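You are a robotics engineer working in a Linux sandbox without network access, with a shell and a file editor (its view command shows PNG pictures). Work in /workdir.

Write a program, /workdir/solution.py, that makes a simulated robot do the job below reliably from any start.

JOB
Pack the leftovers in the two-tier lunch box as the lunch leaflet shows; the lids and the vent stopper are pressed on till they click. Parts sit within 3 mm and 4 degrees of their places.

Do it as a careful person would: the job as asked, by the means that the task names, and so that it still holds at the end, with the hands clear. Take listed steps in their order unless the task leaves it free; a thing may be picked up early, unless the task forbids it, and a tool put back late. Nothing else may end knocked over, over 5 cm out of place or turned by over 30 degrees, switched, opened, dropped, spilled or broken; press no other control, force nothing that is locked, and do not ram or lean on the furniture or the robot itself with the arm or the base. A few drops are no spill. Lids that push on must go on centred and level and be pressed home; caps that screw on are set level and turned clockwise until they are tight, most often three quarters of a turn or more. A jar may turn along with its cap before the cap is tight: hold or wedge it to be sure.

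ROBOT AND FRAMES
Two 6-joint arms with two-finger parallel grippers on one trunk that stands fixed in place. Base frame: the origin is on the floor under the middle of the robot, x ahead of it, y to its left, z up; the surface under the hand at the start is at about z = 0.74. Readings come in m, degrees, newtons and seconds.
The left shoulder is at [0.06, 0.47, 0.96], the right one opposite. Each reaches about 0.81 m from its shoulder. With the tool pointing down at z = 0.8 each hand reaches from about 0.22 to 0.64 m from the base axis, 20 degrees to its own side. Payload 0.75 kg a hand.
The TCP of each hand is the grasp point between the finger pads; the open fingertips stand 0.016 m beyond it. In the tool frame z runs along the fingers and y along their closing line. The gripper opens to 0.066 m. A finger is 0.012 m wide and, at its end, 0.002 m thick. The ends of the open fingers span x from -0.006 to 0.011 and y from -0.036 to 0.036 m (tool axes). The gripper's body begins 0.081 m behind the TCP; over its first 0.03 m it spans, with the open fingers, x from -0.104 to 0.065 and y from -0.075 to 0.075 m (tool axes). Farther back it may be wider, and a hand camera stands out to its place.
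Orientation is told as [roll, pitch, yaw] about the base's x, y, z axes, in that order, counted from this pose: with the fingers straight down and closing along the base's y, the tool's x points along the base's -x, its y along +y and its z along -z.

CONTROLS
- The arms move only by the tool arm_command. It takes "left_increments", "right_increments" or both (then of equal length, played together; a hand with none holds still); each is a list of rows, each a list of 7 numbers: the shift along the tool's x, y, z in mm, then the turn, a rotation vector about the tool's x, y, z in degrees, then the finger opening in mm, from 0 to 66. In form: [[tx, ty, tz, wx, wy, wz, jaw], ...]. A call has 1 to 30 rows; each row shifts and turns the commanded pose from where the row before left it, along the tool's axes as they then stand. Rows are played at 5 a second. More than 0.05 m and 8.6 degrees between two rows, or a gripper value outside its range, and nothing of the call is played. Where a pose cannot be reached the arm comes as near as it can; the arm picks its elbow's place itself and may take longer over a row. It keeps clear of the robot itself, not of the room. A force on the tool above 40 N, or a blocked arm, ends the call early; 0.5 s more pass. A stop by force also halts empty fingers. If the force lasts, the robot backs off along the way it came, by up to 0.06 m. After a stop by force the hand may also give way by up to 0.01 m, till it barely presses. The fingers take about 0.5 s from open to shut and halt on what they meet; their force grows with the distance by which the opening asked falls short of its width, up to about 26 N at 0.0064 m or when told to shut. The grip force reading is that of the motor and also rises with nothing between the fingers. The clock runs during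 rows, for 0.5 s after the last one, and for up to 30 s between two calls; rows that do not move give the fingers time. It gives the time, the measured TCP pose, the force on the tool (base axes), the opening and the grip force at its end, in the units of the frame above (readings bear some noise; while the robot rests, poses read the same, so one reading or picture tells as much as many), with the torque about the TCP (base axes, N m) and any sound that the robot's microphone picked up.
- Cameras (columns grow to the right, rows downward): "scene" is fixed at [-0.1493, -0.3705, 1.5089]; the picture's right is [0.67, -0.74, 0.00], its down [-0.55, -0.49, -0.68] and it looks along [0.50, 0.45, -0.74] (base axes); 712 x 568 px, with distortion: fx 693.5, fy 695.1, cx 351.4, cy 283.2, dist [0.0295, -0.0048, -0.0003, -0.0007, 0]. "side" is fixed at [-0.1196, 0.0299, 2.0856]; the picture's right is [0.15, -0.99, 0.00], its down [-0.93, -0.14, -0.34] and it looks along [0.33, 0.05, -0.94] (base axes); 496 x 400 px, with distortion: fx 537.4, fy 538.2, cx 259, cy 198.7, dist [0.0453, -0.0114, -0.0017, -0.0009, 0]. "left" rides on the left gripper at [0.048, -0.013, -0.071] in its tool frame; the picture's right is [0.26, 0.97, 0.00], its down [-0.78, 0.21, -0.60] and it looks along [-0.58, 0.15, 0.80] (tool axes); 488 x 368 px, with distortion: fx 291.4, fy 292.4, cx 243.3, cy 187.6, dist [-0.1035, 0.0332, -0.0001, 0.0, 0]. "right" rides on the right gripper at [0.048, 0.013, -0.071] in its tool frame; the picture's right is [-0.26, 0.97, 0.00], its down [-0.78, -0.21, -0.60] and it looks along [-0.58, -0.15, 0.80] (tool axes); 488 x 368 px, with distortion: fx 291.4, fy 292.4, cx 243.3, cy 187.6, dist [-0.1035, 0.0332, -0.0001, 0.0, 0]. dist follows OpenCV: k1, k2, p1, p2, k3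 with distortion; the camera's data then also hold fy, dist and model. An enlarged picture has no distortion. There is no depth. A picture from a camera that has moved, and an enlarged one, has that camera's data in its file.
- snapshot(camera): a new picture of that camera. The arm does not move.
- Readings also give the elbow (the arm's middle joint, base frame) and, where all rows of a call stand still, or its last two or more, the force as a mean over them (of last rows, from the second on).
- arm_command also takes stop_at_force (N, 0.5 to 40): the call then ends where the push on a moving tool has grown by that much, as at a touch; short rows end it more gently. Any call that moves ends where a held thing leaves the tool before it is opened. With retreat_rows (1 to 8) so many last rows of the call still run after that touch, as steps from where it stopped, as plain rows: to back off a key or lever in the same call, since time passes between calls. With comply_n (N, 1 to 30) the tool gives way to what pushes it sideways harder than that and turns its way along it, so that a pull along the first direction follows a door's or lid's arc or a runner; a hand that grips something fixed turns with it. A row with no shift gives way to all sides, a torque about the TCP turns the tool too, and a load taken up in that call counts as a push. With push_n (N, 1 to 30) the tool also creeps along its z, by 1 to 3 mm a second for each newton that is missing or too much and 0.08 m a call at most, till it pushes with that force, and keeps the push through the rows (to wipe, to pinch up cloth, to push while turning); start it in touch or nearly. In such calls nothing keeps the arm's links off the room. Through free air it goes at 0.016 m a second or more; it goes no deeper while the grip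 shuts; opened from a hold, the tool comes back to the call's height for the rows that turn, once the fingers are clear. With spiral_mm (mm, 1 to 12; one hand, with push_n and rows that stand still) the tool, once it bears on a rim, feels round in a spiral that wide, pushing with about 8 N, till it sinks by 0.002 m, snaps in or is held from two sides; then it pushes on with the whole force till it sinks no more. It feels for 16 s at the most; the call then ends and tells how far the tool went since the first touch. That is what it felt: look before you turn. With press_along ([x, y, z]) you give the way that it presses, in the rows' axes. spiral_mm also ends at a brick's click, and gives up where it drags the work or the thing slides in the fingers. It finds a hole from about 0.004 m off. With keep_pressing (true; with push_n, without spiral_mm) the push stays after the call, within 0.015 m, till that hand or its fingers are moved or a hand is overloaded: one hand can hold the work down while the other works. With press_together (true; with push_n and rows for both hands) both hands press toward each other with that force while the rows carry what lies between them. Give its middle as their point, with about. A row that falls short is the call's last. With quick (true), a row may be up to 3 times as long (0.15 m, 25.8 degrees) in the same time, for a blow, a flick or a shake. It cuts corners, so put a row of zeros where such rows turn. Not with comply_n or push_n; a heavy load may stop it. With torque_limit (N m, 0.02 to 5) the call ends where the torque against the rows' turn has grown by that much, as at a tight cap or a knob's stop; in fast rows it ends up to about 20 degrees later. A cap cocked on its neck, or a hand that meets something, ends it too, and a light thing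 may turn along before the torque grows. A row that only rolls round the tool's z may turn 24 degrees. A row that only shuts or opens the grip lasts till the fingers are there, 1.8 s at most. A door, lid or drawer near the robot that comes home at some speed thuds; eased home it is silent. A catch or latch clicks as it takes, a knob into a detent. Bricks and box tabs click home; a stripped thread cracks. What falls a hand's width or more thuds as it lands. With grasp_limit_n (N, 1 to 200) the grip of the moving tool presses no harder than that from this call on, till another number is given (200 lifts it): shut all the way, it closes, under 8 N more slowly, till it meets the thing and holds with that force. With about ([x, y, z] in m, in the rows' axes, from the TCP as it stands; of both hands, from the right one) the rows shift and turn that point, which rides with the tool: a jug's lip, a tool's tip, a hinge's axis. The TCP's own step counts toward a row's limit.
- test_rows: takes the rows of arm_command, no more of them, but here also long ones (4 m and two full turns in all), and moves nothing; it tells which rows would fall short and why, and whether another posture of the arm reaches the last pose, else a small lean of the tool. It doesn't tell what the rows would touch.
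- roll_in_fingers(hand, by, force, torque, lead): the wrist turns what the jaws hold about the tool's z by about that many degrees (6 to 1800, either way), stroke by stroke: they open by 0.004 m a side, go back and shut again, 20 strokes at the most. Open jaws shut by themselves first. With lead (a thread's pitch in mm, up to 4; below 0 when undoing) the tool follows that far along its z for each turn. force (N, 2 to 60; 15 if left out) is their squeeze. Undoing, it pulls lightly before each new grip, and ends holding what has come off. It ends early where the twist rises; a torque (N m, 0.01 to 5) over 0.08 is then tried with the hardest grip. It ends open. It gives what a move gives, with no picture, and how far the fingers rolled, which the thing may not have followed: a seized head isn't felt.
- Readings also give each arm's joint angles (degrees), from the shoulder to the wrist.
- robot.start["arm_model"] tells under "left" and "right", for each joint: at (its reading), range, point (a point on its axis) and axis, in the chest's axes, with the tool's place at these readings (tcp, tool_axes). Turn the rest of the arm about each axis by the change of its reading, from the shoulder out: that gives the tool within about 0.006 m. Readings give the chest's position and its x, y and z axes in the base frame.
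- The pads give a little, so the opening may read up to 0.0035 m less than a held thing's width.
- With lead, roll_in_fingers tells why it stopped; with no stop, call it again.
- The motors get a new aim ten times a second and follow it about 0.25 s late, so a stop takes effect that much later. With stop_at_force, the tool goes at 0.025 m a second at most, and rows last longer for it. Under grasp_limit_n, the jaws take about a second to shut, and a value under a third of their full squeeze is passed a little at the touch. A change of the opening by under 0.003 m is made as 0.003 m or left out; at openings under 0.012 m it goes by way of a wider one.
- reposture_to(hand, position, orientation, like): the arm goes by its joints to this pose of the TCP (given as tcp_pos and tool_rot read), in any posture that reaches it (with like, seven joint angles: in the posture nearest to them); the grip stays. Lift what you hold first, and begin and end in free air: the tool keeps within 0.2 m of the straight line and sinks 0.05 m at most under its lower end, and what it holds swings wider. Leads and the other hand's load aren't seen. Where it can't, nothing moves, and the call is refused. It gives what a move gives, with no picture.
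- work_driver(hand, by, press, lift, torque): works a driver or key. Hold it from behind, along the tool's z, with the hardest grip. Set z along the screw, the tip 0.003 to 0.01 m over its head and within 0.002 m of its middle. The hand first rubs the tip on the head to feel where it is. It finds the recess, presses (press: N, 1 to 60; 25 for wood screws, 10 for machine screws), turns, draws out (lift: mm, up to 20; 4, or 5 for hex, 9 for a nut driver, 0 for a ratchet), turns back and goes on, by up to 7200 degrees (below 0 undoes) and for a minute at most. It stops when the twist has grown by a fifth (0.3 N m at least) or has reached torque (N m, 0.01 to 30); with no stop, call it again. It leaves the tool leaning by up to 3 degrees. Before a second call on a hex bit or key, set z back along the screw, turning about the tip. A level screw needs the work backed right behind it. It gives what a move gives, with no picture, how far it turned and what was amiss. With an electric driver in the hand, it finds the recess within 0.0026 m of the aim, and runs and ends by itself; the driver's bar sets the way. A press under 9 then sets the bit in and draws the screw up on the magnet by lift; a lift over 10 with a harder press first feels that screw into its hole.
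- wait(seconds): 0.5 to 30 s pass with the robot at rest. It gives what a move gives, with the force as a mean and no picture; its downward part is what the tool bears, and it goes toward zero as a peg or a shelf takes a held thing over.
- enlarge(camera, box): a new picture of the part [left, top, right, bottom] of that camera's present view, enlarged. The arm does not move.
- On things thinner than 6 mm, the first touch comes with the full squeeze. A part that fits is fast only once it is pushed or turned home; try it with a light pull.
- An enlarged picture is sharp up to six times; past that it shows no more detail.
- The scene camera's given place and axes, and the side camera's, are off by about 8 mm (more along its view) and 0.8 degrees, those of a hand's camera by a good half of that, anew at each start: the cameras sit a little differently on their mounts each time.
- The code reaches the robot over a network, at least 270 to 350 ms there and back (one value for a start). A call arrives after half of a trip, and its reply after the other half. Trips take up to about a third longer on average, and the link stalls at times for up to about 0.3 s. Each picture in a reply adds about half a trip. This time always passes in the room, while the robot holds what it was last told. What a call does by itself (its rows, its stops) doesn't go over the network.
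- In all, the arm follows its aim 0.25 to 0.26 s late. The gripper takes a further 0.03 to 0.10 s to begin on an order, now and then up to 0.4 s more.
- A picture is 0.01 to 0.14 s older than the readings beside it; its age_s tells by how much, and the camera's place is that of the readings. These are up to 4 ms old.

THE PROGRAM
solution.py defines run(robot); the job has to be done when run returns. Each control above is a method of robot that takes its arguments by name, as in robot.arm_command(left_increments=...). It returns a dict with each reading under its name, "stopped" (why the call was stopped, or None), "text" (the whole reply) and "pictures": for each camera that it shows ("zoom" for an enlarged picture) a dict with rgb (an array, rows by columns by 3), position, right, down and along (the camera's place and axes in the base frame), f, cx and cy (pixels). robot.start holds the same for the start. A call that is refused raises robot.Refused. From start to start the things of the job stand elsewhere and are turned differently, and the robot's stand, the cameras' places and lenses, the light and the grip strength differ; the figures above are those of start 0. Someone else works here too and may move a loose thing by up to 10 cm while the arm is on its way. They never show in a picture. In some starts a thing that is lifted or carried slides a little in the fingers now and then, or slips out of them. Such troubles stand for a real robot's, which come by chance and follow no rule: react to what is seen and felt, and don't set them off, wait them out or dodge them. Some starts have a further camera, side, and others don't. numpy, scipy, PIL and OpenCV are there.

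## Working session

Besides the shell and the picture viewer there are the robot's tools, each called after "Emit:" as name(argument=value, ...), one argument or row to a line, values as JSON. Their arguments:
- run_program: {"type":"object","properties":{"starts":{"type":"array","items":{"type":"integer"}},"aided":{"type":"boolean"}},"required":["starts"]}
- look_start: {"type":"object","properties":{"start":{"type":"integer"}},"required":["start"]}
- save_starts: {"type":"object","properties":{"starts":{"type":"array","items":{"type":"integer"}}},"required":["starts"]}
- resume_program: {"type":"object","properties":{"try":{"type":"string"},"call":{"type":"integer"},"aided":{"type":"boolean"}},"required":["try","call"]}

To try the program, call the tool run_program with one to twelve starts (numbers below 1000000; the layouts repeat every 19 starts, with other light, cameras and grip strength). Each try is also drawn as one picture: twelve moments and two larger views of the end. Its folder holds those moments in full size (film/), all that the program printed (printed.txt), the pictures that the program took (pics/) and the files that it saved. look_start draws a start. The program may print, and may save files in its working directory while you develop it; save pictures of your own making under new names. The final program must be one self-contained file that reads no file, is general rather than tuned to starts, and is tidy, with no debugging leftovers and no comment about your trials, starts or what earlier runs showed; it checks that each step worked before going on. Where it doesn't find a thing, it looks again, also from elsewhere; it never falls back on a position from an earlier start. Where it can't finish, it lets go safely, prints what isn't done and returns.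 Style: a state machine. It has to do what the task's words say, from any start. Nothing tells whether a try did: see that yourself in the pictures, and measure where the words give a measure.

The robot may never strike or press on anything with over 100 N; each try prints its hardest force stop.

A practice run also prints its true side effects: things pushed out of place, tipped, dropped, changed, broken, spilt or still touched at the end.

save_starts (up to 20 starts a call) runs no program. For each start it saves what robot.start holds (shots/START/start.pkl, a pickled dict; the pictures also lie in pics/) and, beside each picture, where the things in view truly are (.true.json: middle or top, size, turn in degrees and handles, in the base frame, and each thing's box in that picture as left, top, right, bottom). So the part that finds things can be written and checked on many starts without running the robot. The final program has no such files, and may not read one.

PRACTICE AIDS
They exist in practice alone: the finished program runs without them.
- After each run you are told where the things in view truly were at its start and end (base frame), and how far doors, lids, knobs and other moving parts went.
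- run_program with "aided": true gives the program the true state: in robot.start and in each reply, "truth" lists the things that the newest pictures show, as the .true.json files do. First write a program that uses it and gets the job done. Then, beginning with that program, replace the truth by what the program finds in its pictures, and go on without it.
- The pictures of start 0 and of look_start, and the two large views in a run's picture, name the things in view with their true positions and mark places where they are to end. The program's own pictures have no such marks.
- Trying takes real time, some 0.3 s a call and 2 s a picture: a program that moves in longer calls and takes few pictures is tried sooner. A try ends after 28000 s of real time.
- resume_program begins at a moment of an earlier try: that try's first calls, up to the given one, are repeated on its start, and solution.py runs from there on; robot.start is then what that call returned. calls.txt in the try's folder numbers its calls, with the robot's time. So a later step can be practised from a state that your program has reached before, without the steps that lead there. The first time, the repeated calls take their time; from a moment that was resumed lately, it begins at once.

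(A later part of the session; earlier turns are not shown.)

```bash
cd /workdir && cat src/70_eyes.py src/80_job.py dev/j.py dev/a1.py dev/rec.py
```

```text
# ---------------------------------------------------------------- looking from close by

class Eyes:
    """Takes series of pictures with a hand camera, and keeps the scene and the arm's calibration true to them."""

    def __init__(self, robot, scene):
        self.robot, self.scene = robot, scene
        self.arm, self.views, self.beliefs, self.sightings = None, [], [], []

    def picture(self, arm):
        height, width = self.robot.start["pictures"][arm.side]["rgb"].shape[:2]
        return self.robot.enlarge(camera=arm.side, box=[0, 0, width, height])["pictures"]["zoom"]

    def begin(self, arm, error=None, unsure=None, doubt=None):
        """Starts a series in one posture of the arm. The thing unsure may be off by doubt."""
        arm.error = arm.expected = arm.surveyed if error is None else error
        arm.spread = arm.LOCAL_SPREAD * (1.0 if error is None else 0.4)
        self.arm, self.views = arm, []
        self.beliefs = [Belief([thing], doubt if thing is unsure else leeway(0.7, 0.3, 0.7))
                        for thing in self.scene.things if not thing.packed and thing.kind not in FIXTURES]
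        if self.scene.packed():
            self.beliefs.append(Belief(self.scene.packed(), leeway(0.5 if error is None else 1.5, 0.1, 0.4)))

    def look(self):
        view = View(self.arm, self.picture(self.arm), self.scene.things)
        view.hide_fingers()
        if self.arm.load:
            self.fit_load(view)
        self.views.append(view)
        things = [thing for belief in self.beliefs for thing in belief.expected]
        for reach in (14, 7, 4, 3):
            self.sightings = [Sighting(view, thing, reach) for view in self.views for thing in things]
            things = list(dict.fromkeys(s.thing for s in self.sightings if s.visible))
            clear = [s for s in self.sightings if s.visible > 8 and len(s.points) > 0.4 * s.visible]
            adjust(clear, self.beliefs, [self.arm], max(1.0, reach / 3), 2)

    def fit_load(self, view):
        """Finds how the thing in the fingers sits, and hides it in the view. Returns the agreement."""
        arm, thing = view.arm, view.arm.load
        tool, sway = arm.true_tool(view.q), thing.kind.hold.sway
        thing.pose = tool @ arm.held
        spread = np.r_[1.2 * MM, 0.4 * MM, 2.5 * MM, sway, sway, DEG if thing.kind.period else 0.0]
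        view.things = ()
        result = fit(thing, [view], spread, (20, 10, 5, 4), tool @ pose(TIP / 2))
        view.things = self.scene.things
        arm.held = inverse(tool) @ thing.pose
        for body in thing.kind.bodies:
            local = apply(inverse(view.camera) @ thing.pose, body)
            view.cover(view.pixels(np.c_[local[:, :2], np.maximum(local[:, 2], 0.01)]), 3)
        return result

    def shows(self, *things):
        """Whether the newest view shows things where they should be; None if it sees too little of their places."""
        quality, seen = agreement([s for s in self.sightings if s.thing in things and s.view is self.views[-1]])
        return None if seen < 0.2 else quality > 0.45


# ---------------------------------------------------------------- the job

class Step:
    """One part of the leaflet: a kind of thing and its place in the box, in mm from the middle of the underside.

    The long side of the box runs along x, and row 1 is the one farther from the robot. A part that sits on
    another follows it by the share snug.
    """

    def __init__(self, kind, x, row, z, yaw=0, on=None, snug=0.0, clicks=None):
        self.kind, self.x, self.row, self.z, self.yaw = kind, x * MM, row, z * MM, yaw * DEG
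        self.on, self.snug, self.clicks = on, snug, clicks


ROWS = (1, -1)
STEPS = [
    Step(DIVIDER, 0, 0, 4, 90),
    *(Step(CHICKEN, -51, row, 4) for row in ROWS),
    *(Step(SPINACH, -51, row, 26, on=CHICKEN, snug=0.5) for row in ROWS),
    *(Step(RICE, 51, row, 4) for row in ROWS),
    Step(UPPER_TIER, 0, 0, 48),
    Step(DIVIDER, 0, 0, 56.5, 90),
    *(Step(POT, -51, row, 56.5) for row in ROWS),
    *(Step(POT_LID, -51, row, 73.5, on=POT, snug=1.0, clicks=(11, 0)) for row in ROWS),
    *(Step(CUP, 51, row, 56.5) for row in ROWS),
    *(Step(PLUM, 51, row, 57.7, on=CUP, snug=0.5) for row in ROWS),
    Step(BOX_LID, 0, 0, 93, on=UPPER_TIER, snug=1.0, clicks=(12, 27)),
    Step(STOPPER, 0, 0, 122, on=BOX_LID, snug=1.0, clicks=(19, 0)),
]

# Tool poses from which the table is surveyed: x, y, z, yaw and pitch.
OUTLOOKS = {
    "right": [(0.38, -0.26, 1.06, 0, 20), (0.33, -0.12, 1.06, 0, 15), (0.30, -0.04, 0.98, 90, 10),
              (0.30, -0.08, 0.92, 30, 5), (0.38, -0.08, 0.97, -90, 10), (0.46, -0.20, 1.02, -165, 15),
              (0.46, -0.20, 0.96, -10, 5)],
    "left": [(0.33, 0.08, 1.04, -60, 15), (0.30, 0.03, 0.97, -90, 10), (0.34, 0.04, 0.92, -60, 0),
             (0.34, 0.20, 1.06, 0, 15), (0.45, 0.20, 1.02, -165, 15), (0.38, 0.42, 1.06, 0, 20),
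             (0.38, 0.26, 0.97, 90, 10), (0.42, 0.52, 0.96, -60, 10)],
}
HIGHER = 55 * MM  # from the last view of a thing up to the first one


def tool_pose(x, y, z, yaw, pitch):
    return pose((x, y, z), tool_rotation(yaw * DEG, pitch * DEG))


def parking(arm):
    return tool_pose(0.30, 0.42 * arm.outward, 1.0, -35 * arm.outward, 5)


class GiveUp(Exception):
    """The job cannot be taken further."""


class Job:
    """The state machine. Each state is a method that returns the next state."""

    def __init__(self, robot):
        self.robot, self.scene = robot, Scene()
        self.arms = [Arm(robot, "right"), Arm(robot, "left")]
        self.planner, self.eyes = Planner(self.scene, self.arms), Eyes(robot, self.scene)
        self.todo, self.box, self.far_row = list(STEPS), None, 1
        self.thing = self.leg = self.previewed = None
        self.last_seen = None

    # -- helpers

    @property
    def step(self):
        return self.todo[0]

    def nominal_goal(self):
        return self.box.pose @ flat_pose(self.step.x, self.step.row * self.far_row * 31 * MM, self.step.z, self.step.yaw)

    def base(self):
        """The packed thing that the present step's part sits on, or None."""
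        return min((thing for thing in self.scene.packed() if thing.kind is self.step.on),
                   key=lambda thing: norm((thing.pose - self.nominal_goal())[:2, 3]), default=None)

    def goal(self):
        goal, base = self.nominal_goal(), self.base()
        return shifted(goal, self.step.snug * (base.pose - goal)[:3, 3] * (1, 1, 0)) if base else goal

    def destination(self):
        """Where the thing of the present leg is to stand."""
        return self.goal() @ self.leg.place if self.leg.last else self.leg.place

    def travel(self, arm, target):
        for other in self.arms:
            if other is not arm and norm((other.tool - parking(other))[:3, 3]) > 60 * MM:
                self.arm = other
                other.follow(self.planner.way(other, parking(other)))
        self.arm = arm
        arm.follow(self.planner.way(arm, target))

    def withdraw(self):
        """Takes the fingers away from what they touched, up to where they can open wide."""
        self.arm.move(self.planner.stand_off(self.arm.tool), step=9 * MM)
        self.arm.fingers(WIDE_OPEN, 1, grasp_limit_n=FIRM)

    def lose(self, thing):
        self.scene.things.remove(thing)
        self.last_seen = thing.middle
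        return self.search

    # -- states

    def survey(self):
        for arm in self.arms:
            arm.reposture(raised(parking(arm), 0.1))
        views = []
        for arm in self.arms:
            pictures = []
            for outlook in OUTLOOKS[arm.side]:
                arm.move(tool_pose(*outlook), step=45 * MM)
                pictures.append(self.eyes.picture(arm))
                views.append(View(arm, pictures[-1], self.scene.things))
            arm.move(parking(arm), step=45 * MM)
            arm.balance = white_balance(pictures)
            calibrate_mount(arm, pictures)
        for view in views:
            view.hide_fingers()
        rough_calibration(views)
        self.scene.take_stock(views, DISTINCT, 0.3)
        self.scene.register(views, (20, 12, 8, 4))
        self.scene.take_stock(views, INVENTORY)
        self.scene.register(views, (5, 3, 3))
        for arm in self.arms:
            arm.surveyed = arm.error
        if self.scene.lacking():
            raise GiveUp("not found")
        self.box = self.scene.all_of(LOWER_TIER)[0]
        self.box.packed = True
        nearest = min((arm.shoulder - self.box.middle for arm in self.arms), key=norm)
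        if self.box.pose[:3, 0] @ nearest > 0:
            self.box.pose = self.box.pose @ flat_pose(0, 0, 0, np.pi)
        self.far_row = -np.sign(self.box.pose[:3, 1] @ nearest)
        return self.choose

    def choose(self):
        if not self.todo:
            return self.finish
        loose = [thing for thing in self.scene.all_of(self.step.kind) if not thing.packed]
        self.thing = min(loose, key=lambda thing: norm(thing.middle - self.goal()[:3, 3]))
        return self.lose(self.thing) if self.step.kind is STOPPER else self.plan

    def search(self):
        """Looks round the place where the present step's thing was last."""
        kind, middle = self.step.kind, self.last_seen
        arm = min((arm for arm in self.arms if not arm.load), key=lambda arm: norm(arm.shoulder - middle))
        ground = np.r_[middle[:2], TABLE_MIDDLE[2]]
        heading = np.arctan2(*(middle - arm.shoulder)[1::-1])
        self.eyes.begin(arm)
        for turned in (0, 70 * DEG, -70 * DEG):
            tool = pose(rotation=tool_rotation(heading + turned, 5 * DEG))
            sight = apply(tool @ arm.mount, (0, -0.25, 1) * np.array(0.22 + kind.size[0] / 2))
            self.travel(arm, shifted(tool, ground - sight))
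            self.eyes.look()
        for quality, thing in self.scene.locate(kind, self.eyes.views, ground, 0.16):
            if quality > 0.55:
                self.thing = thing
                self.scene.things.append(thing)
                self.scene.set_on_ground(thing)
                return self.plan
        raise GiveUp("lost")

    def plan(self):
        bed = [self.base()] if self.step.on is CUP else []
        self.leg = self.planner.plan(self.thing, self.goal(), bed)
        if self.leg is None:
            raise GiveUp("no way")
        if not self.leg.last:
            return self.approach
        self.leg.place = inverse(self.goal()) @ self.leg.place
        return self.preview

    def preview(self):
        """Looks at the goal with the empty hand, in the posture in which the thing will be brought."""
        arm, grip = self.leg.arm, self.leg.grip
        self.eyes.begin(arm)
        low = self.planner.hover(self.destination() @ grip, WIDE_OPEN, apply(inverse(grip), self.thing.kind.bulk))
        self.travel(arm, backed(low, HIGHER))
        self.eyes.look()
        arm.move(low)
        self.eyes.look()
        self.previewed = arm.error
        return self.approach

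    def approach(self):
        arm, thing = self.leg.arm, self.thing
        self.eyes.begin(arm, unsure=thing, doubt=leeway(4, 0.7, 5))
        self.travel(arm, backed(self.planner.stand_off(thing.pose @ self.leg.twin @ self.leg.grip), HIGHER))
        self.eyes.look()
        if self.eyes.shows(thing) is False:
            return self.lose(thing)
        arm.move(self.planner.stand_off(thing.pose @ self.leg.twin @ self.leg.grip))
        self.eyes.look()
        return self.grasp if self.eyes.shows(thing) else self.lose(thing)

    def grasp(self):
        arm, thing, hold = self.arm, self.thing, self.thing.kind.hold
        tool = thing.pose @ self.leg.twin @ self.leg.grip
        arm.fingers(self.leg.opening, 1)
        arm.move(backed(tool, 22 * MM), step=15 * MM)
        arm.settle(backed(tool, 22 * MM), 1.2 * MM, 3)
        arm.move(tool, step=8 * MM)
        arm.settle(tool, 0.7 * MM, 4)
        arm.fingers(0.0, 2, grasp_limit_n=hold.squeeze)
        self.scene.things.remove(thing)
        self.scene.carried.append(thing)
        arm.load, arm.held = thing, inverse(self.leg.grip)
        arm.move(self.planner.hover(arm.tool, hold.width, arm.load_points), step=12 * MM)
        return self.carry

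    def carry(self):
        arm = self.arm
        self.eyes.begin(arm, self.previewed if self.leg.last else None)
        self.travel(arm, backed(self.over_destination(), HIGHER))
        self.eyes.look()
        arm.move(self.over_destination())
        self.eyes.look()
        return self.set_down

    def over_destination(self):
        return self.planner.hover(self.destination() @ inverse(self.arm.held), self.arm.gap, self.arm.load_points)

    def set_down(self):
        arm = self.arm
        tool = self.destination() @ inverse(arm.held)
        entry = raised(self.over_destination(), -9 * MM)
        arm.move(entry, step=10 * MM)
        arm.settle(entry, 0.5 * MM)
        arm.move(raised(tool, 2 * MM), step=8 * MM)
        arm.settle(raised(tool, 2 * MM), 0.7 * MM, 3)
        arm.move(raised(tool, -0.7 * MM))
        return self.release

    def release(self):
        arm, thing = self.arm, self.thing
        thing.pose = self.destination()
        arm.fingers(max(release_opening(thing.kind.hold), arm.gap + RELEASE), 2)
        arm.load = None
        self.scene.carried.remove(thing)
        self.scene.things.append(thing)
        self.withdraw()
        return self.check if self.leg.last else self.plan

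    def check(self):
        arm, thing = self.arm, self.thing
        self.eyes.begin(arm, arm.error, thing, leeway(3, 2, 4, thing.kind.hold.sway / DEG))
        self.eyes.look()
        arm.move(backed(arm.tool, HIGHER))
        self.eyes.look()
        return self.press if self.step.clicks else self.tick_off

    def press(self):
        arm, thing = self.arm, self.thing
        height, opening = self.step.clicks
        tool = pose(rotation=(self.destination() @ self.leg.grip)[:3, :3])
        touch = TIP - (5 * MM * np.clip(tool[2, 0] / 0.08, -1, 1), 0, 0)
        tool = shifted(tool, apply(thing.pose, height * MM * UP) - apply(tool, touch))
        arm.move(backed(tool, 40 * MM))
        arm.fingers(opening * MM, 1)
        arm.move(raised(tool, 4 * MM), step=12 * MM)
        arm.settle(raised(tool, 4 * MM), 0.7 * MM, 3)
        arm.move(tool)
        for force in (4, 9, 14, 19, 24, 28, 32):
            arm.push(arm.joints_for(raised(tool, (arm.tool - tool)[2, 3]), arm.q), [force - 2, force, force])
        arm.push(arm.q, [20, 10, 0])
        self.withdraw()
        return self.recheck

    def recheck(self):
        self.check()
        return self.tick_off

    def tick_off(self):
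        self.thing.packed = True
        self.todo.pop(0)
        return self.choose

    def finish(self):
        for arm in self.arms:
            self.travel(arm, parking(arm))
import os, traceback
os.makedirs('ov',exist_ok=True)
KN={'lower lunch box tier':LOWER_TIER,'upper lunch box tier':UPPER_TIER,'divider':DIVIDER,'leftover chicken piece':CHICKEN,'leftover spinach clump':SPINACH,'rice ball':RICE,'sauce pot':POT,'fluted cup':CUP,'small plum':PLUM}
def fmt(d): return '(%.1f %.1f %.1f|%.1f %.1f %.1f)'%(*(d[:3]*1e3),*(d[3:]/DEG))
def overlay(v,things,name,scale=1.5):
    im=(v.rgb[:,:,::-1]**.8*255).astype(np.uint8).copy()
    im=cv2.resize(im,None,fx=scale,fy=scale,interpolation=cv2.INTER_CUBIC)
    for t in things:
        if t.kind in (DECK,LEAFLET): continue
        for p in outline(v,t.kind,t.pose,6)[1]:
            if abs(p).max()<2000: cv2.circle(im,tuple(int(round(x)) for x in ((p+.5)*scale-.5)*8),7,(0,0,255) if t is not v.arm.load else (255,0,0),-1,cv2.LINE_AA,3)
    cv2.putText(im,name,(3,14),0,.5,(0,0,0),3); cv2.putText(im,name,(3,14),0,.5,(255,255,255),1)
    cv2.imwrite('ov/%s.jpg'%name.split()[0],im,[1,88])
def wrapm(cls,name,after):
    old=getattr(cls,name); static=isinstance(cls.__dict__[name],staticmethod)
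    def new(*a,**k):
        r=old(*a,**k); after(r,*a,**k); return r
    new.__name__=name
    setattr(cls,name,staticmethod(new) if static else new)
J=[None]
def after_look(r,eyes):
    arm=eyes.arm; v=eyes.views[-1]; n=eyes.robot.n; job=J[0]
    overlay(v,eyes.scene.things+([arm.load] if arm.load else []),'%04d %s %s'%(n,job.state_name,job.thing.kind.name if job.thing else ''))
    d=difference(arm.chain(v.q+arm.joint_error(arm.surveyed,v.load))[0],arm.true_tool(v.q))
    S=[s for s in eyes.sightings if s.view is v and s.visible>10]
    mine=[s for s in S if s.thing is job.thing or s.thing.packed and s.thing.kind in (LOWER_TIER,UPPER_TIER,BOX_LID) or s.agreeing()<.5*s.visible]
    dbg('  look',n,'cal',fmt(d),'box',fmt(eyes.beliefs[-1].offset),' '.join('%s:%d/%d'%(s.thing.kind.name[:3],s.agreeing(),s.visible) for s in mine),'+%d'%(len(S)-len(mine)))
    if arm.load and job.leg.last:
        t=arm.load; t.pose=arm.true_tool(v.q)@arm.held; dbg('    est',rel(job),truth_rel(job))
wrapm(Eyes,'look',after_look)
def rel(job):
    r=inverse(job.box.pose)@job.thing.pose; return '%s yaw %.1f tilt %.1f'%(np.round(r[:3,3]*1e3,1),wrap(yaw_of(r),np.pi/2)/DEG,tilt_of(r)/DEG)
def after_load(r,eyes,view):
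    a=view.arm; dbg('  load q%.2f seen%.2f'%r,fmt(difference(inverse(J[0].leg.grip),a.held)),'gap %.1f'%(a.gap*1e3))
wrapm(Eyes,'fit_load',after_load)
wrapm(Arm,'push',lambda r,arm,q,forces: dbg('  push',arm.robot.n,forces,fmt(difference(arm.true_tool(q),arm.tool)),'z %.1f'%(arm.tool[2,3]*1e3),'F',arm.force))
wrapm(Arm,'settle',lambda r,arm,target,*a,**k: dbg('  settle',arm.robot.n,fmt(difference(target,arm.tool)),'F',arm.force))
def after_take(r,arm,reply):
    if reply.get('stopped'): dbg('  STOPPED',reply['stopped'])
    extra=[l for l in reply['text'].split('\n') if not l.startswith(('time_s','left_','right_','chest','left joints','right joints'))]
    if extra and J[0]: dbg('  TEXT',arm.robot.n,extra)
wrapm(Arm,'take',after_take)
def truth_rel(job):
    tr=job.robot.truth or []; t=job.thing
    for b in tr:
        if b['name']=='lower lunch box tier': job.true_box=b
    b=getattr(job,'true_box',None)
    c=[u for u in tr if KN.get(u['name']) is t.kind]
    if not b or not c: return ''
    u=min(c,key=lambda u:norm(np.array(u['centre'])-t.middle)); B=flat_pose(*b['centre'][:2],TABLE_Z,b['yaw']*DEG)
    if B[:3,0]@job.box.pose[:3,0]<0: B=B@flat_pose(0,0,0,np.pi)
    return 'TRUE %s yaw %.0f tilt %s box %s'%(np.round(apply(inverse(B),[*u['centre'][:2],u['centre'][2]-t.kind.size[2]/2])*1e3,1),wrap(u['yaw']*DEG-yaw_of(B),np.pi/2)/DEG,u['tilt'],b['centre'][:2])
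def drive(job,state,stop=None):
    while state:
        job.state_name=state.__name__; t0=_time.time(); c0=_time.process_time()
        dbg('>',state.__name__,job.step.kind.name if job.todo else '','call',job.robot.n,'t=%.0f'%(t0-job.robot.t0))
        if stop and stop(job): return
        nxt=state()
        if state.__name__=='plan' and job.leg: l=job.leg; tool=job.destination()@l.grip; dbg('  leg',l.arm.side,'last' if l.last else 'relay','cost %.1f'%l.cost,'pick',angles_of((job.thing.pose@l.twin@l.grip)[:3,:3]),'place',tool[:3,3],angles_of(tool[:3,:3]),'open %.0f'%(l.opening*1e3),'cpu %.1f'%(_time.process_time()-c0))
        if state.__name__=='grasp': dbg('  gap %.1f'%(job.leg.arm.gap*1e3),job.robot.log[-1][2][job.leg.arm.side+'_gripper_force'])
        if state.__name__=='set_down': a=job.leg.arm; dbg('  down',fmt(difference(job.destination()@inverse(a.held),a.tool)),'F',a.force)
        if state.__name__ in('check','recheck'): dbg('  RESULT',job.thing.kind.name,rel(job),truth_rel(job))
        state=nxt
def exp(robot):
    job=J[0]=Job(robot); job.todo=[STEPS[i] for i in (0,7,8,9,11,17,18)]
    drive(job,job.survey)
import pickle, time as _time
class Recorder:
    def __init__(s,robot):
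        s._r=robot; s.start=robot.start; s.Refused=robot.Refused; s.log=[]; s.n=0; s.truth=robot.start.get('truth'); s.t0=_time.time()
    def __getattr__(s,name):
        def call(**k):
            r=getattr(s._r,name)(**k); s.n+=1
            if r.get('truth'): s.truth=r['truth']
            s.log.append((name,k,{a:b for a,b in r.items() if a!='pictures'},bool(r.get('pictures'))))
            return r
        return call
    def save(s): pickle.dump((s.start,s.log),open('log.pkl','wb'))
LOGF=open('dev.txt','w')
def dbg(*a):
    print(*a,file=LOGF,flush=True)
np.set_printoptions(precision=2,suppress=True,linewidth=220)
def run(robot):
    robot=Recorder(robot)
    try: exp(robot)
    finally: robot.save()
```

View /workdir/start0/pics/000_side.png

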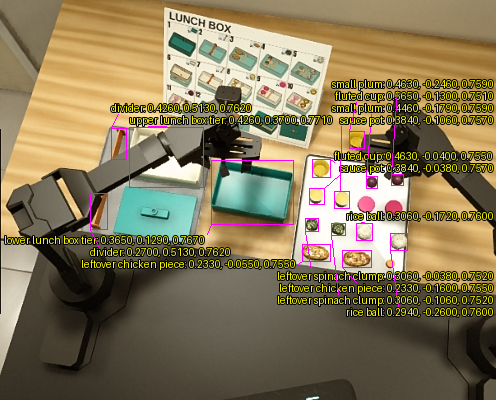

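```bash
cd /workdir && ls runs w; grep -n "push" runs/017_start*/dev.txt | head -60
```

```text
runs:
002_start3
003_start3
004_start0
005_start0
006_start0
007_start13
007_start5
008_start11
008_start18
008_start2
008_start4
008_start7
008_start9
009_start0
009_start5
010_start0
010_start5
011_start0
011_start5
012_start0
013_start0
013_start11
013_start12
013_start16
013_start18
013_start2
013_start3
013_start4
013_start7
013_start9
014_start0
014_start2
014_start3
015_start2
016_start7
017_start16
017_start7
018_start1
018_start13
018_start17
018_start18

w:
a.png
b.png
base.py
boot.py
c.png
col.py
cu.py
data.py
fing.py
fing2.py
fr.py
fr2.py
fr3.py
fr4.py
fr5.py
fr6.py
fr7.py
leaf0.png
leaf1.png
leaf2.png
lib.py
mont.py
mos.py
o1
o2
ov.py
p10.png
p11.png
p12.png
p13.png
p2.png
p3.png
p4.png
p5.png
p6.png
p7.png
p8.png
p9.png
panel.py
panels.json
par.sh
plot.py
q10.png
q11.png
q12.png
q13.png
q14.png
q2.png
q3.png
q4.png
q5.png
q6.png
q7.png
q8.png
q9.png
rect.py
shp.py
study.py
study2.py
study3.py
t1.py
t10.py
t11.py
t12.py
t13.py
t14.py
t15.py
t16.py
t17.py
t18.py
t19.py
t2.py
t20.py
t21.py
t22.py
t23.py
t24.py
t3.py
t4.py
t5.py
t6.py
t7.py
t8.py
t9.py
runs/017_start16/dev.txt:153:  push 191 [2, 4, 4] (0.7 -0.2 -0.2|-0.1 -0.3 0.0) z 848.1 F [-0.1 -1.1  8.1]
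runs/017_start16/dev.txt:154:  push 192 [7, 9, 9] (0.3 0.0 -0.4|-0.2 -0.1 0.0) z 847.8 F [ 1.7 -2.  11.1]
runs/017_start16/dev.txt:155:  push 193 [12, 14, 14] (0.4 0.2 -0.1|-0.1 -0.0 0.4) z 847.6 F [-1.5  0.4 12.4]
runs/017_start16/dev.txt:156:  push 194 [17, 19, 19] (0.4 0.2 -0.0|-0.1 -0.1 0.1) z 847.7 F [ 1.5 -0.8 13.4]
runs/017_start16/dev.txt:157:  push 195 [22, 24, 24] (0.4 0.2 -0.2|-0.0 -0.2 0.1) z 847.4 F [ 0.5  0.4 15.4]
runs/017_start16/dev.txt:158:  push 196 [26, 28, 28] (0.1 0.1 -0.4|0.1 -0.4 -0.0) z 847.0 F [ 0.6 -1.4 16.3]
runs/017_start16/dev.txt:160:  push 197 [30, 32, 32] (-0.1 0.5 -0.3|0.2 -0.4 -0.0) z 846.7 F [ 0.6 -1.7 15.8]
runs/017_start16/dev.txt:161:  push 198 [20, 10, 0] (0.1 -0.2 0.4|0.0 0.0 0.1) z 847.1 F [-1.2  0.5  4.4]
runs/017_start16/dev.txt:198:  push 242 [2, 4, 4] (0.1 -0.2 -0.6|-0.2 -0.0 -0.1) z 867.3 F [-0.5  1.2  4.4]
runs/017_start16/dev.txt:199:  push 243 [7, 9, 9] (0.0 -0.0 -0.2|-0.2 -0.0 -0.1) z 867.1 F [ 2.1 -2.5 10. ]
runs/017_start16/dev.txt:200:  push 244 [12, 14, 14] (-1.1 0.8 -2.5|0.0 0.3 -0.1) z 864.7 F [-0.4 -0.3  9.1]
runs/017_start16/dev.txt:201:  push 245 [17, 19, 19] (-0.8 0.7 -0.1|0.1 0.2 -0.1) z 864.6 F [-2.2  2.  12.7]
runs/017_start16/dev.txt:202:  push 246 [22, 24, 24] (-0.8 0.7 -0.1|0.1 0.2 -0.1) z 864.5 F [ 0.7 -0.3 14.4]
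runs/017_start16/dev.txt:204:  push 247 [26, 28, 28] (-1.0 1.1 -0.7|0.1 0.2 -0.1) z 863.8 F [ 0.6  0.2 16.3]
runs/017_start16/dev.txt:205:  push 248 [30, 32, 32] (-0.9 1.0 -0.0|0.1 0.2 -0.1) z 863.8 F [-3.   2.5 18.6]
runs/017_start16/dev.txt:206:  push 249 [20, 10, 0] (-0.1 0.1 0.3|-0.0 -0.0 -0.0) z 864.1 F [-2.2  1.   2.1]
runs/017_start16/dev.txt:266:  push 332 [2, 4, 4] (-0.0 -0.0 0.6|-0.1 -0.0 -0.0) z 903.1 F [ 0.5 -1.6  9.9]
runs/017_start16/dev.txt:267:  push 333 [7, 9, 9] (-0.0 -0.1 -0.1|0.1 -0.2 -0.1) z 903.0 F [-1.4  0.7  9.3]
runs/017_start16/dev.txt:268:  push 334 [12, 14, 14] (-0.1 -0.0 0.0|0.1 -0.2 -0.2) z 903.0 F [ 0.9  0.1 12.4]
runs/017_start16/dev.txt:269:  push 335 [17, 19, 19] (0.1 0.4 -0.2|-0.2 0.1 0.1) z 902.8 F [-1.6  0.4 12.2]
runs/017_start16/dev.txt:270:  push 336 [22, 24, 24] (-0.1 0.5 -0.1|-0.0 0.1 0.1) z 902.7 F [-1.2  1.5 13.4]
runs/017_start16/dev.txt:271:  push 337 [26, 28, 28] (-0.3 0.6 -0.2|-0.0 0.1 0.1) z 902.5 F [ 2.  -0.3 13.8]
runs/017_start16/dev.txt:273:  push 338 [30, 32, 32] (-0.9 0.4 -0.5|0.0 0.2 0.1) z 902.0 F [ 0.5 -0.3 16.1]
runs/017_start16/dev.txt:274:  push 339 [20, 10, 0] (-0.1 -0.1 0.2|-0.0 -0.0 -0.1) z 902.2 F [-1.8  1.4  2.1]
runs/017_start7/dev.txt:153:  push 200 [2, 4, 4] (0.1 0.5 -0.5|0.3 -0.2 -0.4) z 848.0 F [ 2.2 -0.5  8.1]
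runs/017_start7/dev.txt:154:  push 201 [7, 9, 9] (-0.3 0.7 -0.2|0.2 -0.0 -0.3) z 847.8 F [ 1.5 -0.7 11.2]
runs/017_start7/dev.txt:155:  push 202 [12, 14, 14] (-0.3 0.6 0.0|0.1 -0.0 -0.2) z 847.8 F [ 2.7 -2.1 11.8]
runs/017_start7/dev.txt:156:  push 203 [17, 19, 19] (-0.5 0.5 0.0|0.2 -0.0 -0.1) z 847.8 F [ 1.3 -0.3 13.7]
runs/017_start7/dev.txt:157:  push 204 [22, 24, 24] (-0.4 0.6 -0.1|0.0 -0.0 -0.0) z 847.7 F [ 3.1 -1.8 15. ]
runs/017_start7/dev.txt:158:  push 205 [26, 28, 28] (-0.6 0.9 -0.1|0.1 0.1 0.0) z 847.6 F [-0.7  0.6 15.6]
runs/017_start7/dev.txt:159:  push 206 [30, 32, 32] (-0.8 1.1 -0.3|0.1 0.1 0.0) z 847.3 F [ 2.3 -2.1 15.7]
runs/017_start7/dev.txt:160:  push 207 [20, 10, 0] (0.2 -0.7 0.9|0.0 -0.1 -0.1) z 848.2 F [0.1 0.  3.9]
runs/017_start7/dev.txt:197:  push 248 [2, 4, 4] (0.3 0.1 0.1|-0.2 -0.2 -0.1) z 867.8 F [-2.2  1.6  7.2]
runs/017_start7/dev.txt:198:  push 249 [7, 9, 9] (-0.1 0.6 -0.3|-0.1 -0.0 -0.1) z 867.5 F [-2.8  1.9  9.3]
runs/017_start7/dev.txt:199:  push 250 [12, 14, 14] (0.3 0.3 -0.1|-0.2 -0.1 -0.1) z 867.4 F [-0.3  0.2 14.4]
runs/017_start7/dev.txt:200:  push 251 [17, 19, 19] (0.3 0.3 0.0|-0.2 -0.1 -0.1) z 867.4 F [-0.4  0.  15.1]
runs/017_start7/dev.txt:201:  push 252 [22, 24, 24] (0.2 0.4 -0.1|0.1 -0.2 -0.1) z 867.3 F [-1.5  0.9 13.5]
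runs/017_start7/dev.txt:202:  push 253 [26, 28, 28] (0.2 0.5 0.0|0.1 -0.2 -0.1) z 867.3 F [-1.8  0.8 15.7]
runs/017_start7/dev.txt:203:  push 254 [30, 32, 32] (0.3 0.4 -0.1|0.1 -0.2 -0.1) z 867.2 F [ 1.8 -1.3 17.9]
runs/017_start7/dev.txt:204:  push 255 [20, 10, 0] (-0.0 -0.1 0.1|-0.0 -0.0 0.0) z 867.3 F [ 0.9 -1.8  5.8]
runs/017_start7/dev.txt:265:  push 354 [2, 4, 4] (-0.1 -0.2 0.0|-0.0 -0.4 0.0) z 901.8 F [ 0.1 -0.1  8.3]
runs/017_start7/dev.txt:266:  push 355 [7, 9, 9] (-0.3 -0.1 0.0|-0.0 -0.3 0.0) z 901.8 F [-1.7  0.8  9.3]
runs/017_start7/dev.txt:267:  push 356 [12, 14, 14] (-0.3 0.0 -0.1|-0.0 -0.3 0.0) z 901.7 F [ 2.1 -1.8 14.6]
runs/017_start7/dev.txt:268:  push 357 [17, 19, 19] (-0.4 0.1 0.0|-0.0 -0.2 0.1) z 901.7 F [-3.2  1.7 13.1]
runs/017_start7/dev.txt:269:  push 358 [22, 24, 24] (-0.3 0.1 0.0|-0.0 -0.2 0.1) z 901.7 F [-2.2  0.3 14.2]
runs/017_start7/dev.txt:270:  push 359 [26, 28, 28] (-0.3 0.1 -0.1|-0.0 -0.2 0.1) z 901.6 F [ 1.3 -1.  18.4]
runs/017_start7/dev.txt:271:  push 360 [30, 32, 32] (-0.4 0.2 0.0|-0.0 -0.2 0.0) z 901.6 F [ 0.6  0.3 18.7]
runs/017_start7/dev.txt:272:  push 361 [20, 10, 0] (-0.0 -0.2 0.2|0.1 -0.1 0.0) z 901.8 F [ 4.7 -2.6  5.9]
```

```bash
cd /workdir && grep -n "TEXT\|STOPPED\|RESULT" runs/017_start*/dev.txt | cut -c1-220; grep -n "TEXT\|STOPPED" runs/018_start*/dev.txt | cut -c1-400 | head; cat w/t18.py; cat w/boot.py | head -60
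```

```text
runs/017_start16/dev.txt:30:  RESULT divider [ 0.6 -0.2  1.9] yaw 0.1 tilt 1.3 TRUE [0. 0. 4.] yaw 0 tilt 0 box [0.427, 0.176]
runs/017_start16/dev.txt:60:  RESULT upper tier [ 1.7 -0.3 48.3] yaw -0.3 tilt 1.4 TRUE [ 0.9 -0.3 48. ] yaw 0 tilt 0 box [0.429, 0.177]
runs/017_start16/dev.txt:90:  RESULT divider [-0.2  0.2 56.5] yaw -0.0 tilt 0.0 TRUE [0. 0. 4.] yaw 0 tilt 0 box [0.429, 0.177]
runs/017_start16/dev.txt:120:  RESULT sauce pot [-52.2 -30.   56.9] yaw -0.0 tilt 0.0 TRUE [-53.3 -29.5  58. ] yaw 22 tilt 0 box [0.429, 0.177]
runs/017_start16/dev.txt:150:  RESULT pot lid [-53.3 -33.4  75.6] yaw -28.5 tilt 0.0 
runs/017_start16/dev.txt:159:  TEXT 197 ['heard: snap']
runs/017_start16/dev.txt:165:  RESULT pot lid [-53.4 -31.2  74.6] yaw -28.9 tilt 0.0 
runs/017_start16/dev.txt:195:  RESULT lid [ 0.8  0.6 94.7] yaw -0.5 tilt 1.9 
runs/017_start16/dev.txt:203:  TEXT 247 ['heard: snap']
runs/017_start16/dev.txt:210:  RESULT lid [ 0.7  0.6 92.8] yaw -0.7 tilt 1.4 
runs/017_start16/dev.txt:263:  RESULT vent stopper [  3.1  -0.2 120.7] yaw -30.0 tilt 0.0 
runs/017_start16/dev.txt:272:  TEXT 338 ['heard: snap']
runs/017_start16/dev.txt:278:  RESULT vent stopper [  3.2   0.1 119. ] yaw -29.8 tilt 0.0 
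runs/017_start7/dev.txt:30:  RESULT divider [-0.9  0.4  1.1] yaw -0.0 tilt 1.0 TRUE [ 0.1 -1.   4. ] yaw 0 tilt 0 box [0.43, 0.222]
runs/017_start7/dev.txt:60:  RESULT upper tier [-1.4 -0.9 47.9] yaw 0.4 tilt 0.9 TRUE [-1.  -0.1 48. ] yaw 0 tilt 0 box [0.428, 0.222]
runs/017_start7/dev.txt:90:  RESULT divider [-1.2  0.6 52.6] yaw 0.5 tilt 0.8 TRUE [ 1.   0.1 58. ] yaw 0 tilt 0 box [0.428, 0.222]
runs/017_start7/dev.txt:120:  RESULT sauce pot [-51.5  31.6  57.8] yaw -16.1 tilt 0.0 TRUE [-47.4  32.8  58. ] yaw 31 tilt 0 box [0.428, 0.222]
runs/017_start7/dev.txt:150:  RESULT pot lid [-50.4  35.3  74.8] yaw 15.7 tilt 0.0 
runs/017_start7/dev.txt:164:  RESULT pot lid [-51.2  33.8  74.3] yaw 14.1 tilt 0.0 
runs/017_start7/dev.txt:194:  RESULT lid [-0.9 -1.5 94.9] yaw 0.3 tilt 0.8 
runs/017_start7/dev.txt:208:  RESULT lid [-1.2 -1.5 95.1] yaw 0.3 tilt 0.8 
runs/017_start7/dev.txt:261:  RESULT vent stopper [  0.1  -1.4 121.3] yaw 0.3 tilt 0.0 
runs/017_start7/dev.txt:264:  TEXT 353 ['heard: snap']
runs/017_start7/dev.txt:276:  RESULT vent stopper [  0.2  -1.6 120.4] yaw -0.0 tilt 0.0 
runs/018_start1/dev.txt:11:  STOPPED stopped in row 4 (left hand): the force on the tool passed its limit at 42 N (the readings are from after the stop); the commanded pose is now the measured one
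runs/018_start1/dev.txt:12:  TEXT 64 ['stops so far: 1, the hardest at 42 N', 'stopped in row 4 (left hand): the force on the tool passed its limit at 42 N (the readings are from after the stop); the commanded pose is now the measured one']
runs/018_start13/dev.txt:12:  STOPPED stopped in row 4 (left hand): the force on the tool passed its limit at 43 N (the readings are from after the stop); the commanded pose is now the measured one
runs/018_start13/dev.txt:13:  TEXT 67 ['stops so far: 1, the hardest at 43 N', 'stopped in row 4 (left hand): the force on the tool passed its limit at 43 N (the readings are from after the stop); the commanded pose is now the measured one']
from boot import *
import time
STEPS=[(DIVIDER,0,0,2.5,90),(CHICKEN,-51,1,2.5,0),(CHICKEN,-51,-1,2.5,0),(SPINACH,-51,1,24.5,0),(SPINACH,-51,-1,24.5,0),(RICE,51,1,2.5,0),(RICE,51,-1,2.5,0),(UPPER_TIER,0,0,48,0),(DIVIDER,0,0,56.5,90),
(POT,-51,1,56.5,0),(POT,-51,-1,56.5,0),(POT_LID,-51,1,73.5,0),(POT_LID,-51,-1,73.5,0),(CUP,51,1,56.5,0),(CUP,51,-1,56.5,0),(PLUM,51,1,57.7,0),(PLUM,51,-1,57.7,0),(BOX_LID,0,0,93,0),(STOPPER,0,0,122,0)]
for run in sys.argv[1:]:
    st,arms,V,sc=load_scene(run); A=list(arms.values()); L=arms['left']
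    for a in A: a.q=a.joints_for(pose((.32,.38*np.sign(a.shoulder[1]),1.0),tool_rotation(0,.2)),a.q)
    box=sc.all_of(LOWER_TIER)[0]
    if box.pose[:2,0]@(L.shoulder-box.middle)[:2]>0: box.pose=box.pose@flat_pose(0,0,0,np.pi)
    far=-np.sign(box.pose[:2,1]@(L.shoulder-box.middle)[:2])
    pl=Planner(sc,A); out=[]; t0=time.time()
    for kind,x,y,z,yaw in STEPS:
        goal=box.pose@flat_pose(x*MM,31*far*y*MM,z*MM,yaw*DEG)
        t=min([t for t in sc.all_of(kind) if not t.packed],key=lambda t:norm(t.middle-L.shoulder)); o=kind.name[:5]+':'
        for n in range(4):
            leg=pl.plan(t,goal,sc.all_of(CUP) if kind is PLUM else ())
            if not leg: o+='NONE'; break
            tool=leg.place@leg.grip; r=pl.room(tool[None],release_opening(kind.hold),[t,*(sc.all_of(CUP) if kind is PLUM else ())])[0]
            o+='%s%.0f/%.0f°'%(leg.arm.side[0],leg.cost,tilt_of(tool)/DEG)+('r%.0f'%(r*1e3) if r<4e-3 else '')+('n' if leg.opening<kind.hold.width+.0125 and kind.hold.width>.01 else '')+('' if leg.last else '>' if sc.under(leg.place[:3,3]+UP*.01,t) else 'T>'); t.pose=leg.place
            if leg.last: break
        t.pose=goal; t.packed=True; out.append(o)
    print(run[9:],'box',box.pose[:2,3],'%.0f'%(yaw_of(box.pose)/DEG),'%.0fs'%(time.time()-t0),*out,flush=True)
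from data import *
def boot(run):
    st,arms,V=views_of(run); rough_calibration(V)
    _,log=pickle.load(open(run+'/log.pkl','rb')); tr={}
    for t in st['truth']+[t for l in log for t in (l[2].get('truth') or [])]: tr[t['name'],tuple(t['centre'])]=t
    T=truth_things(st['truth']); pri=[Belief([t],leeway(.3,0,.3)) for t in T]
    for reach in (20,12,8,5,3,3):
        S=[Sighting(v,t,reach) for v in V for t in T if t.kind in (LOWER_TIER,PLUM,SPINACH,CUP) or reach<9 and t.kind in(POT,UPPER_TIER,DIVIDER)]; S=[s for s in S if s.seen>.3 and len(s.points)>.4*s.visible]
        adjust(S,pri,list(arms.values()),blur=reach/3)
    pickle.dump(({s:a.error for s,a in arms.items()},[v.jitter for v in V]),open(run+'/cal.pkl','wb'))
    print(run,len(T),len(S),[round(np.mean([norm(v.jitter[:3]) for v in V if v.arm is a])*1e3,2) for a in arms.values()])
def load(run):
    st,arms,V=views_of(run); cal,J=pickle.load(open(run+'/cal.pkl','rb'))
    for s in arms: arms[s].error=cal[s]
    for v,j in zip(V,J): v.jitter=j
    return st,arms,V,truth_things(st['truth'])
if __name__=='__main__':
    for r in sys.argv[1:]: boot(r)
KINDS={k.name:k for k in [*INVENTORY,DECK]}
def load_scene(run):
    st,arms,V=views_of(run); th,cal,J=pickle.load(open(run+'/scene.pkl','rb')); sc=Scene(); sc.things[:]=[Thing(KINDS[n],p) for n,p in th]
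    for s in arms: arms[s].error=cal[s]
    for v,j in zip(V,J): v.jitter=j; v.things=sc.things
    return st,arms,V,sc
```

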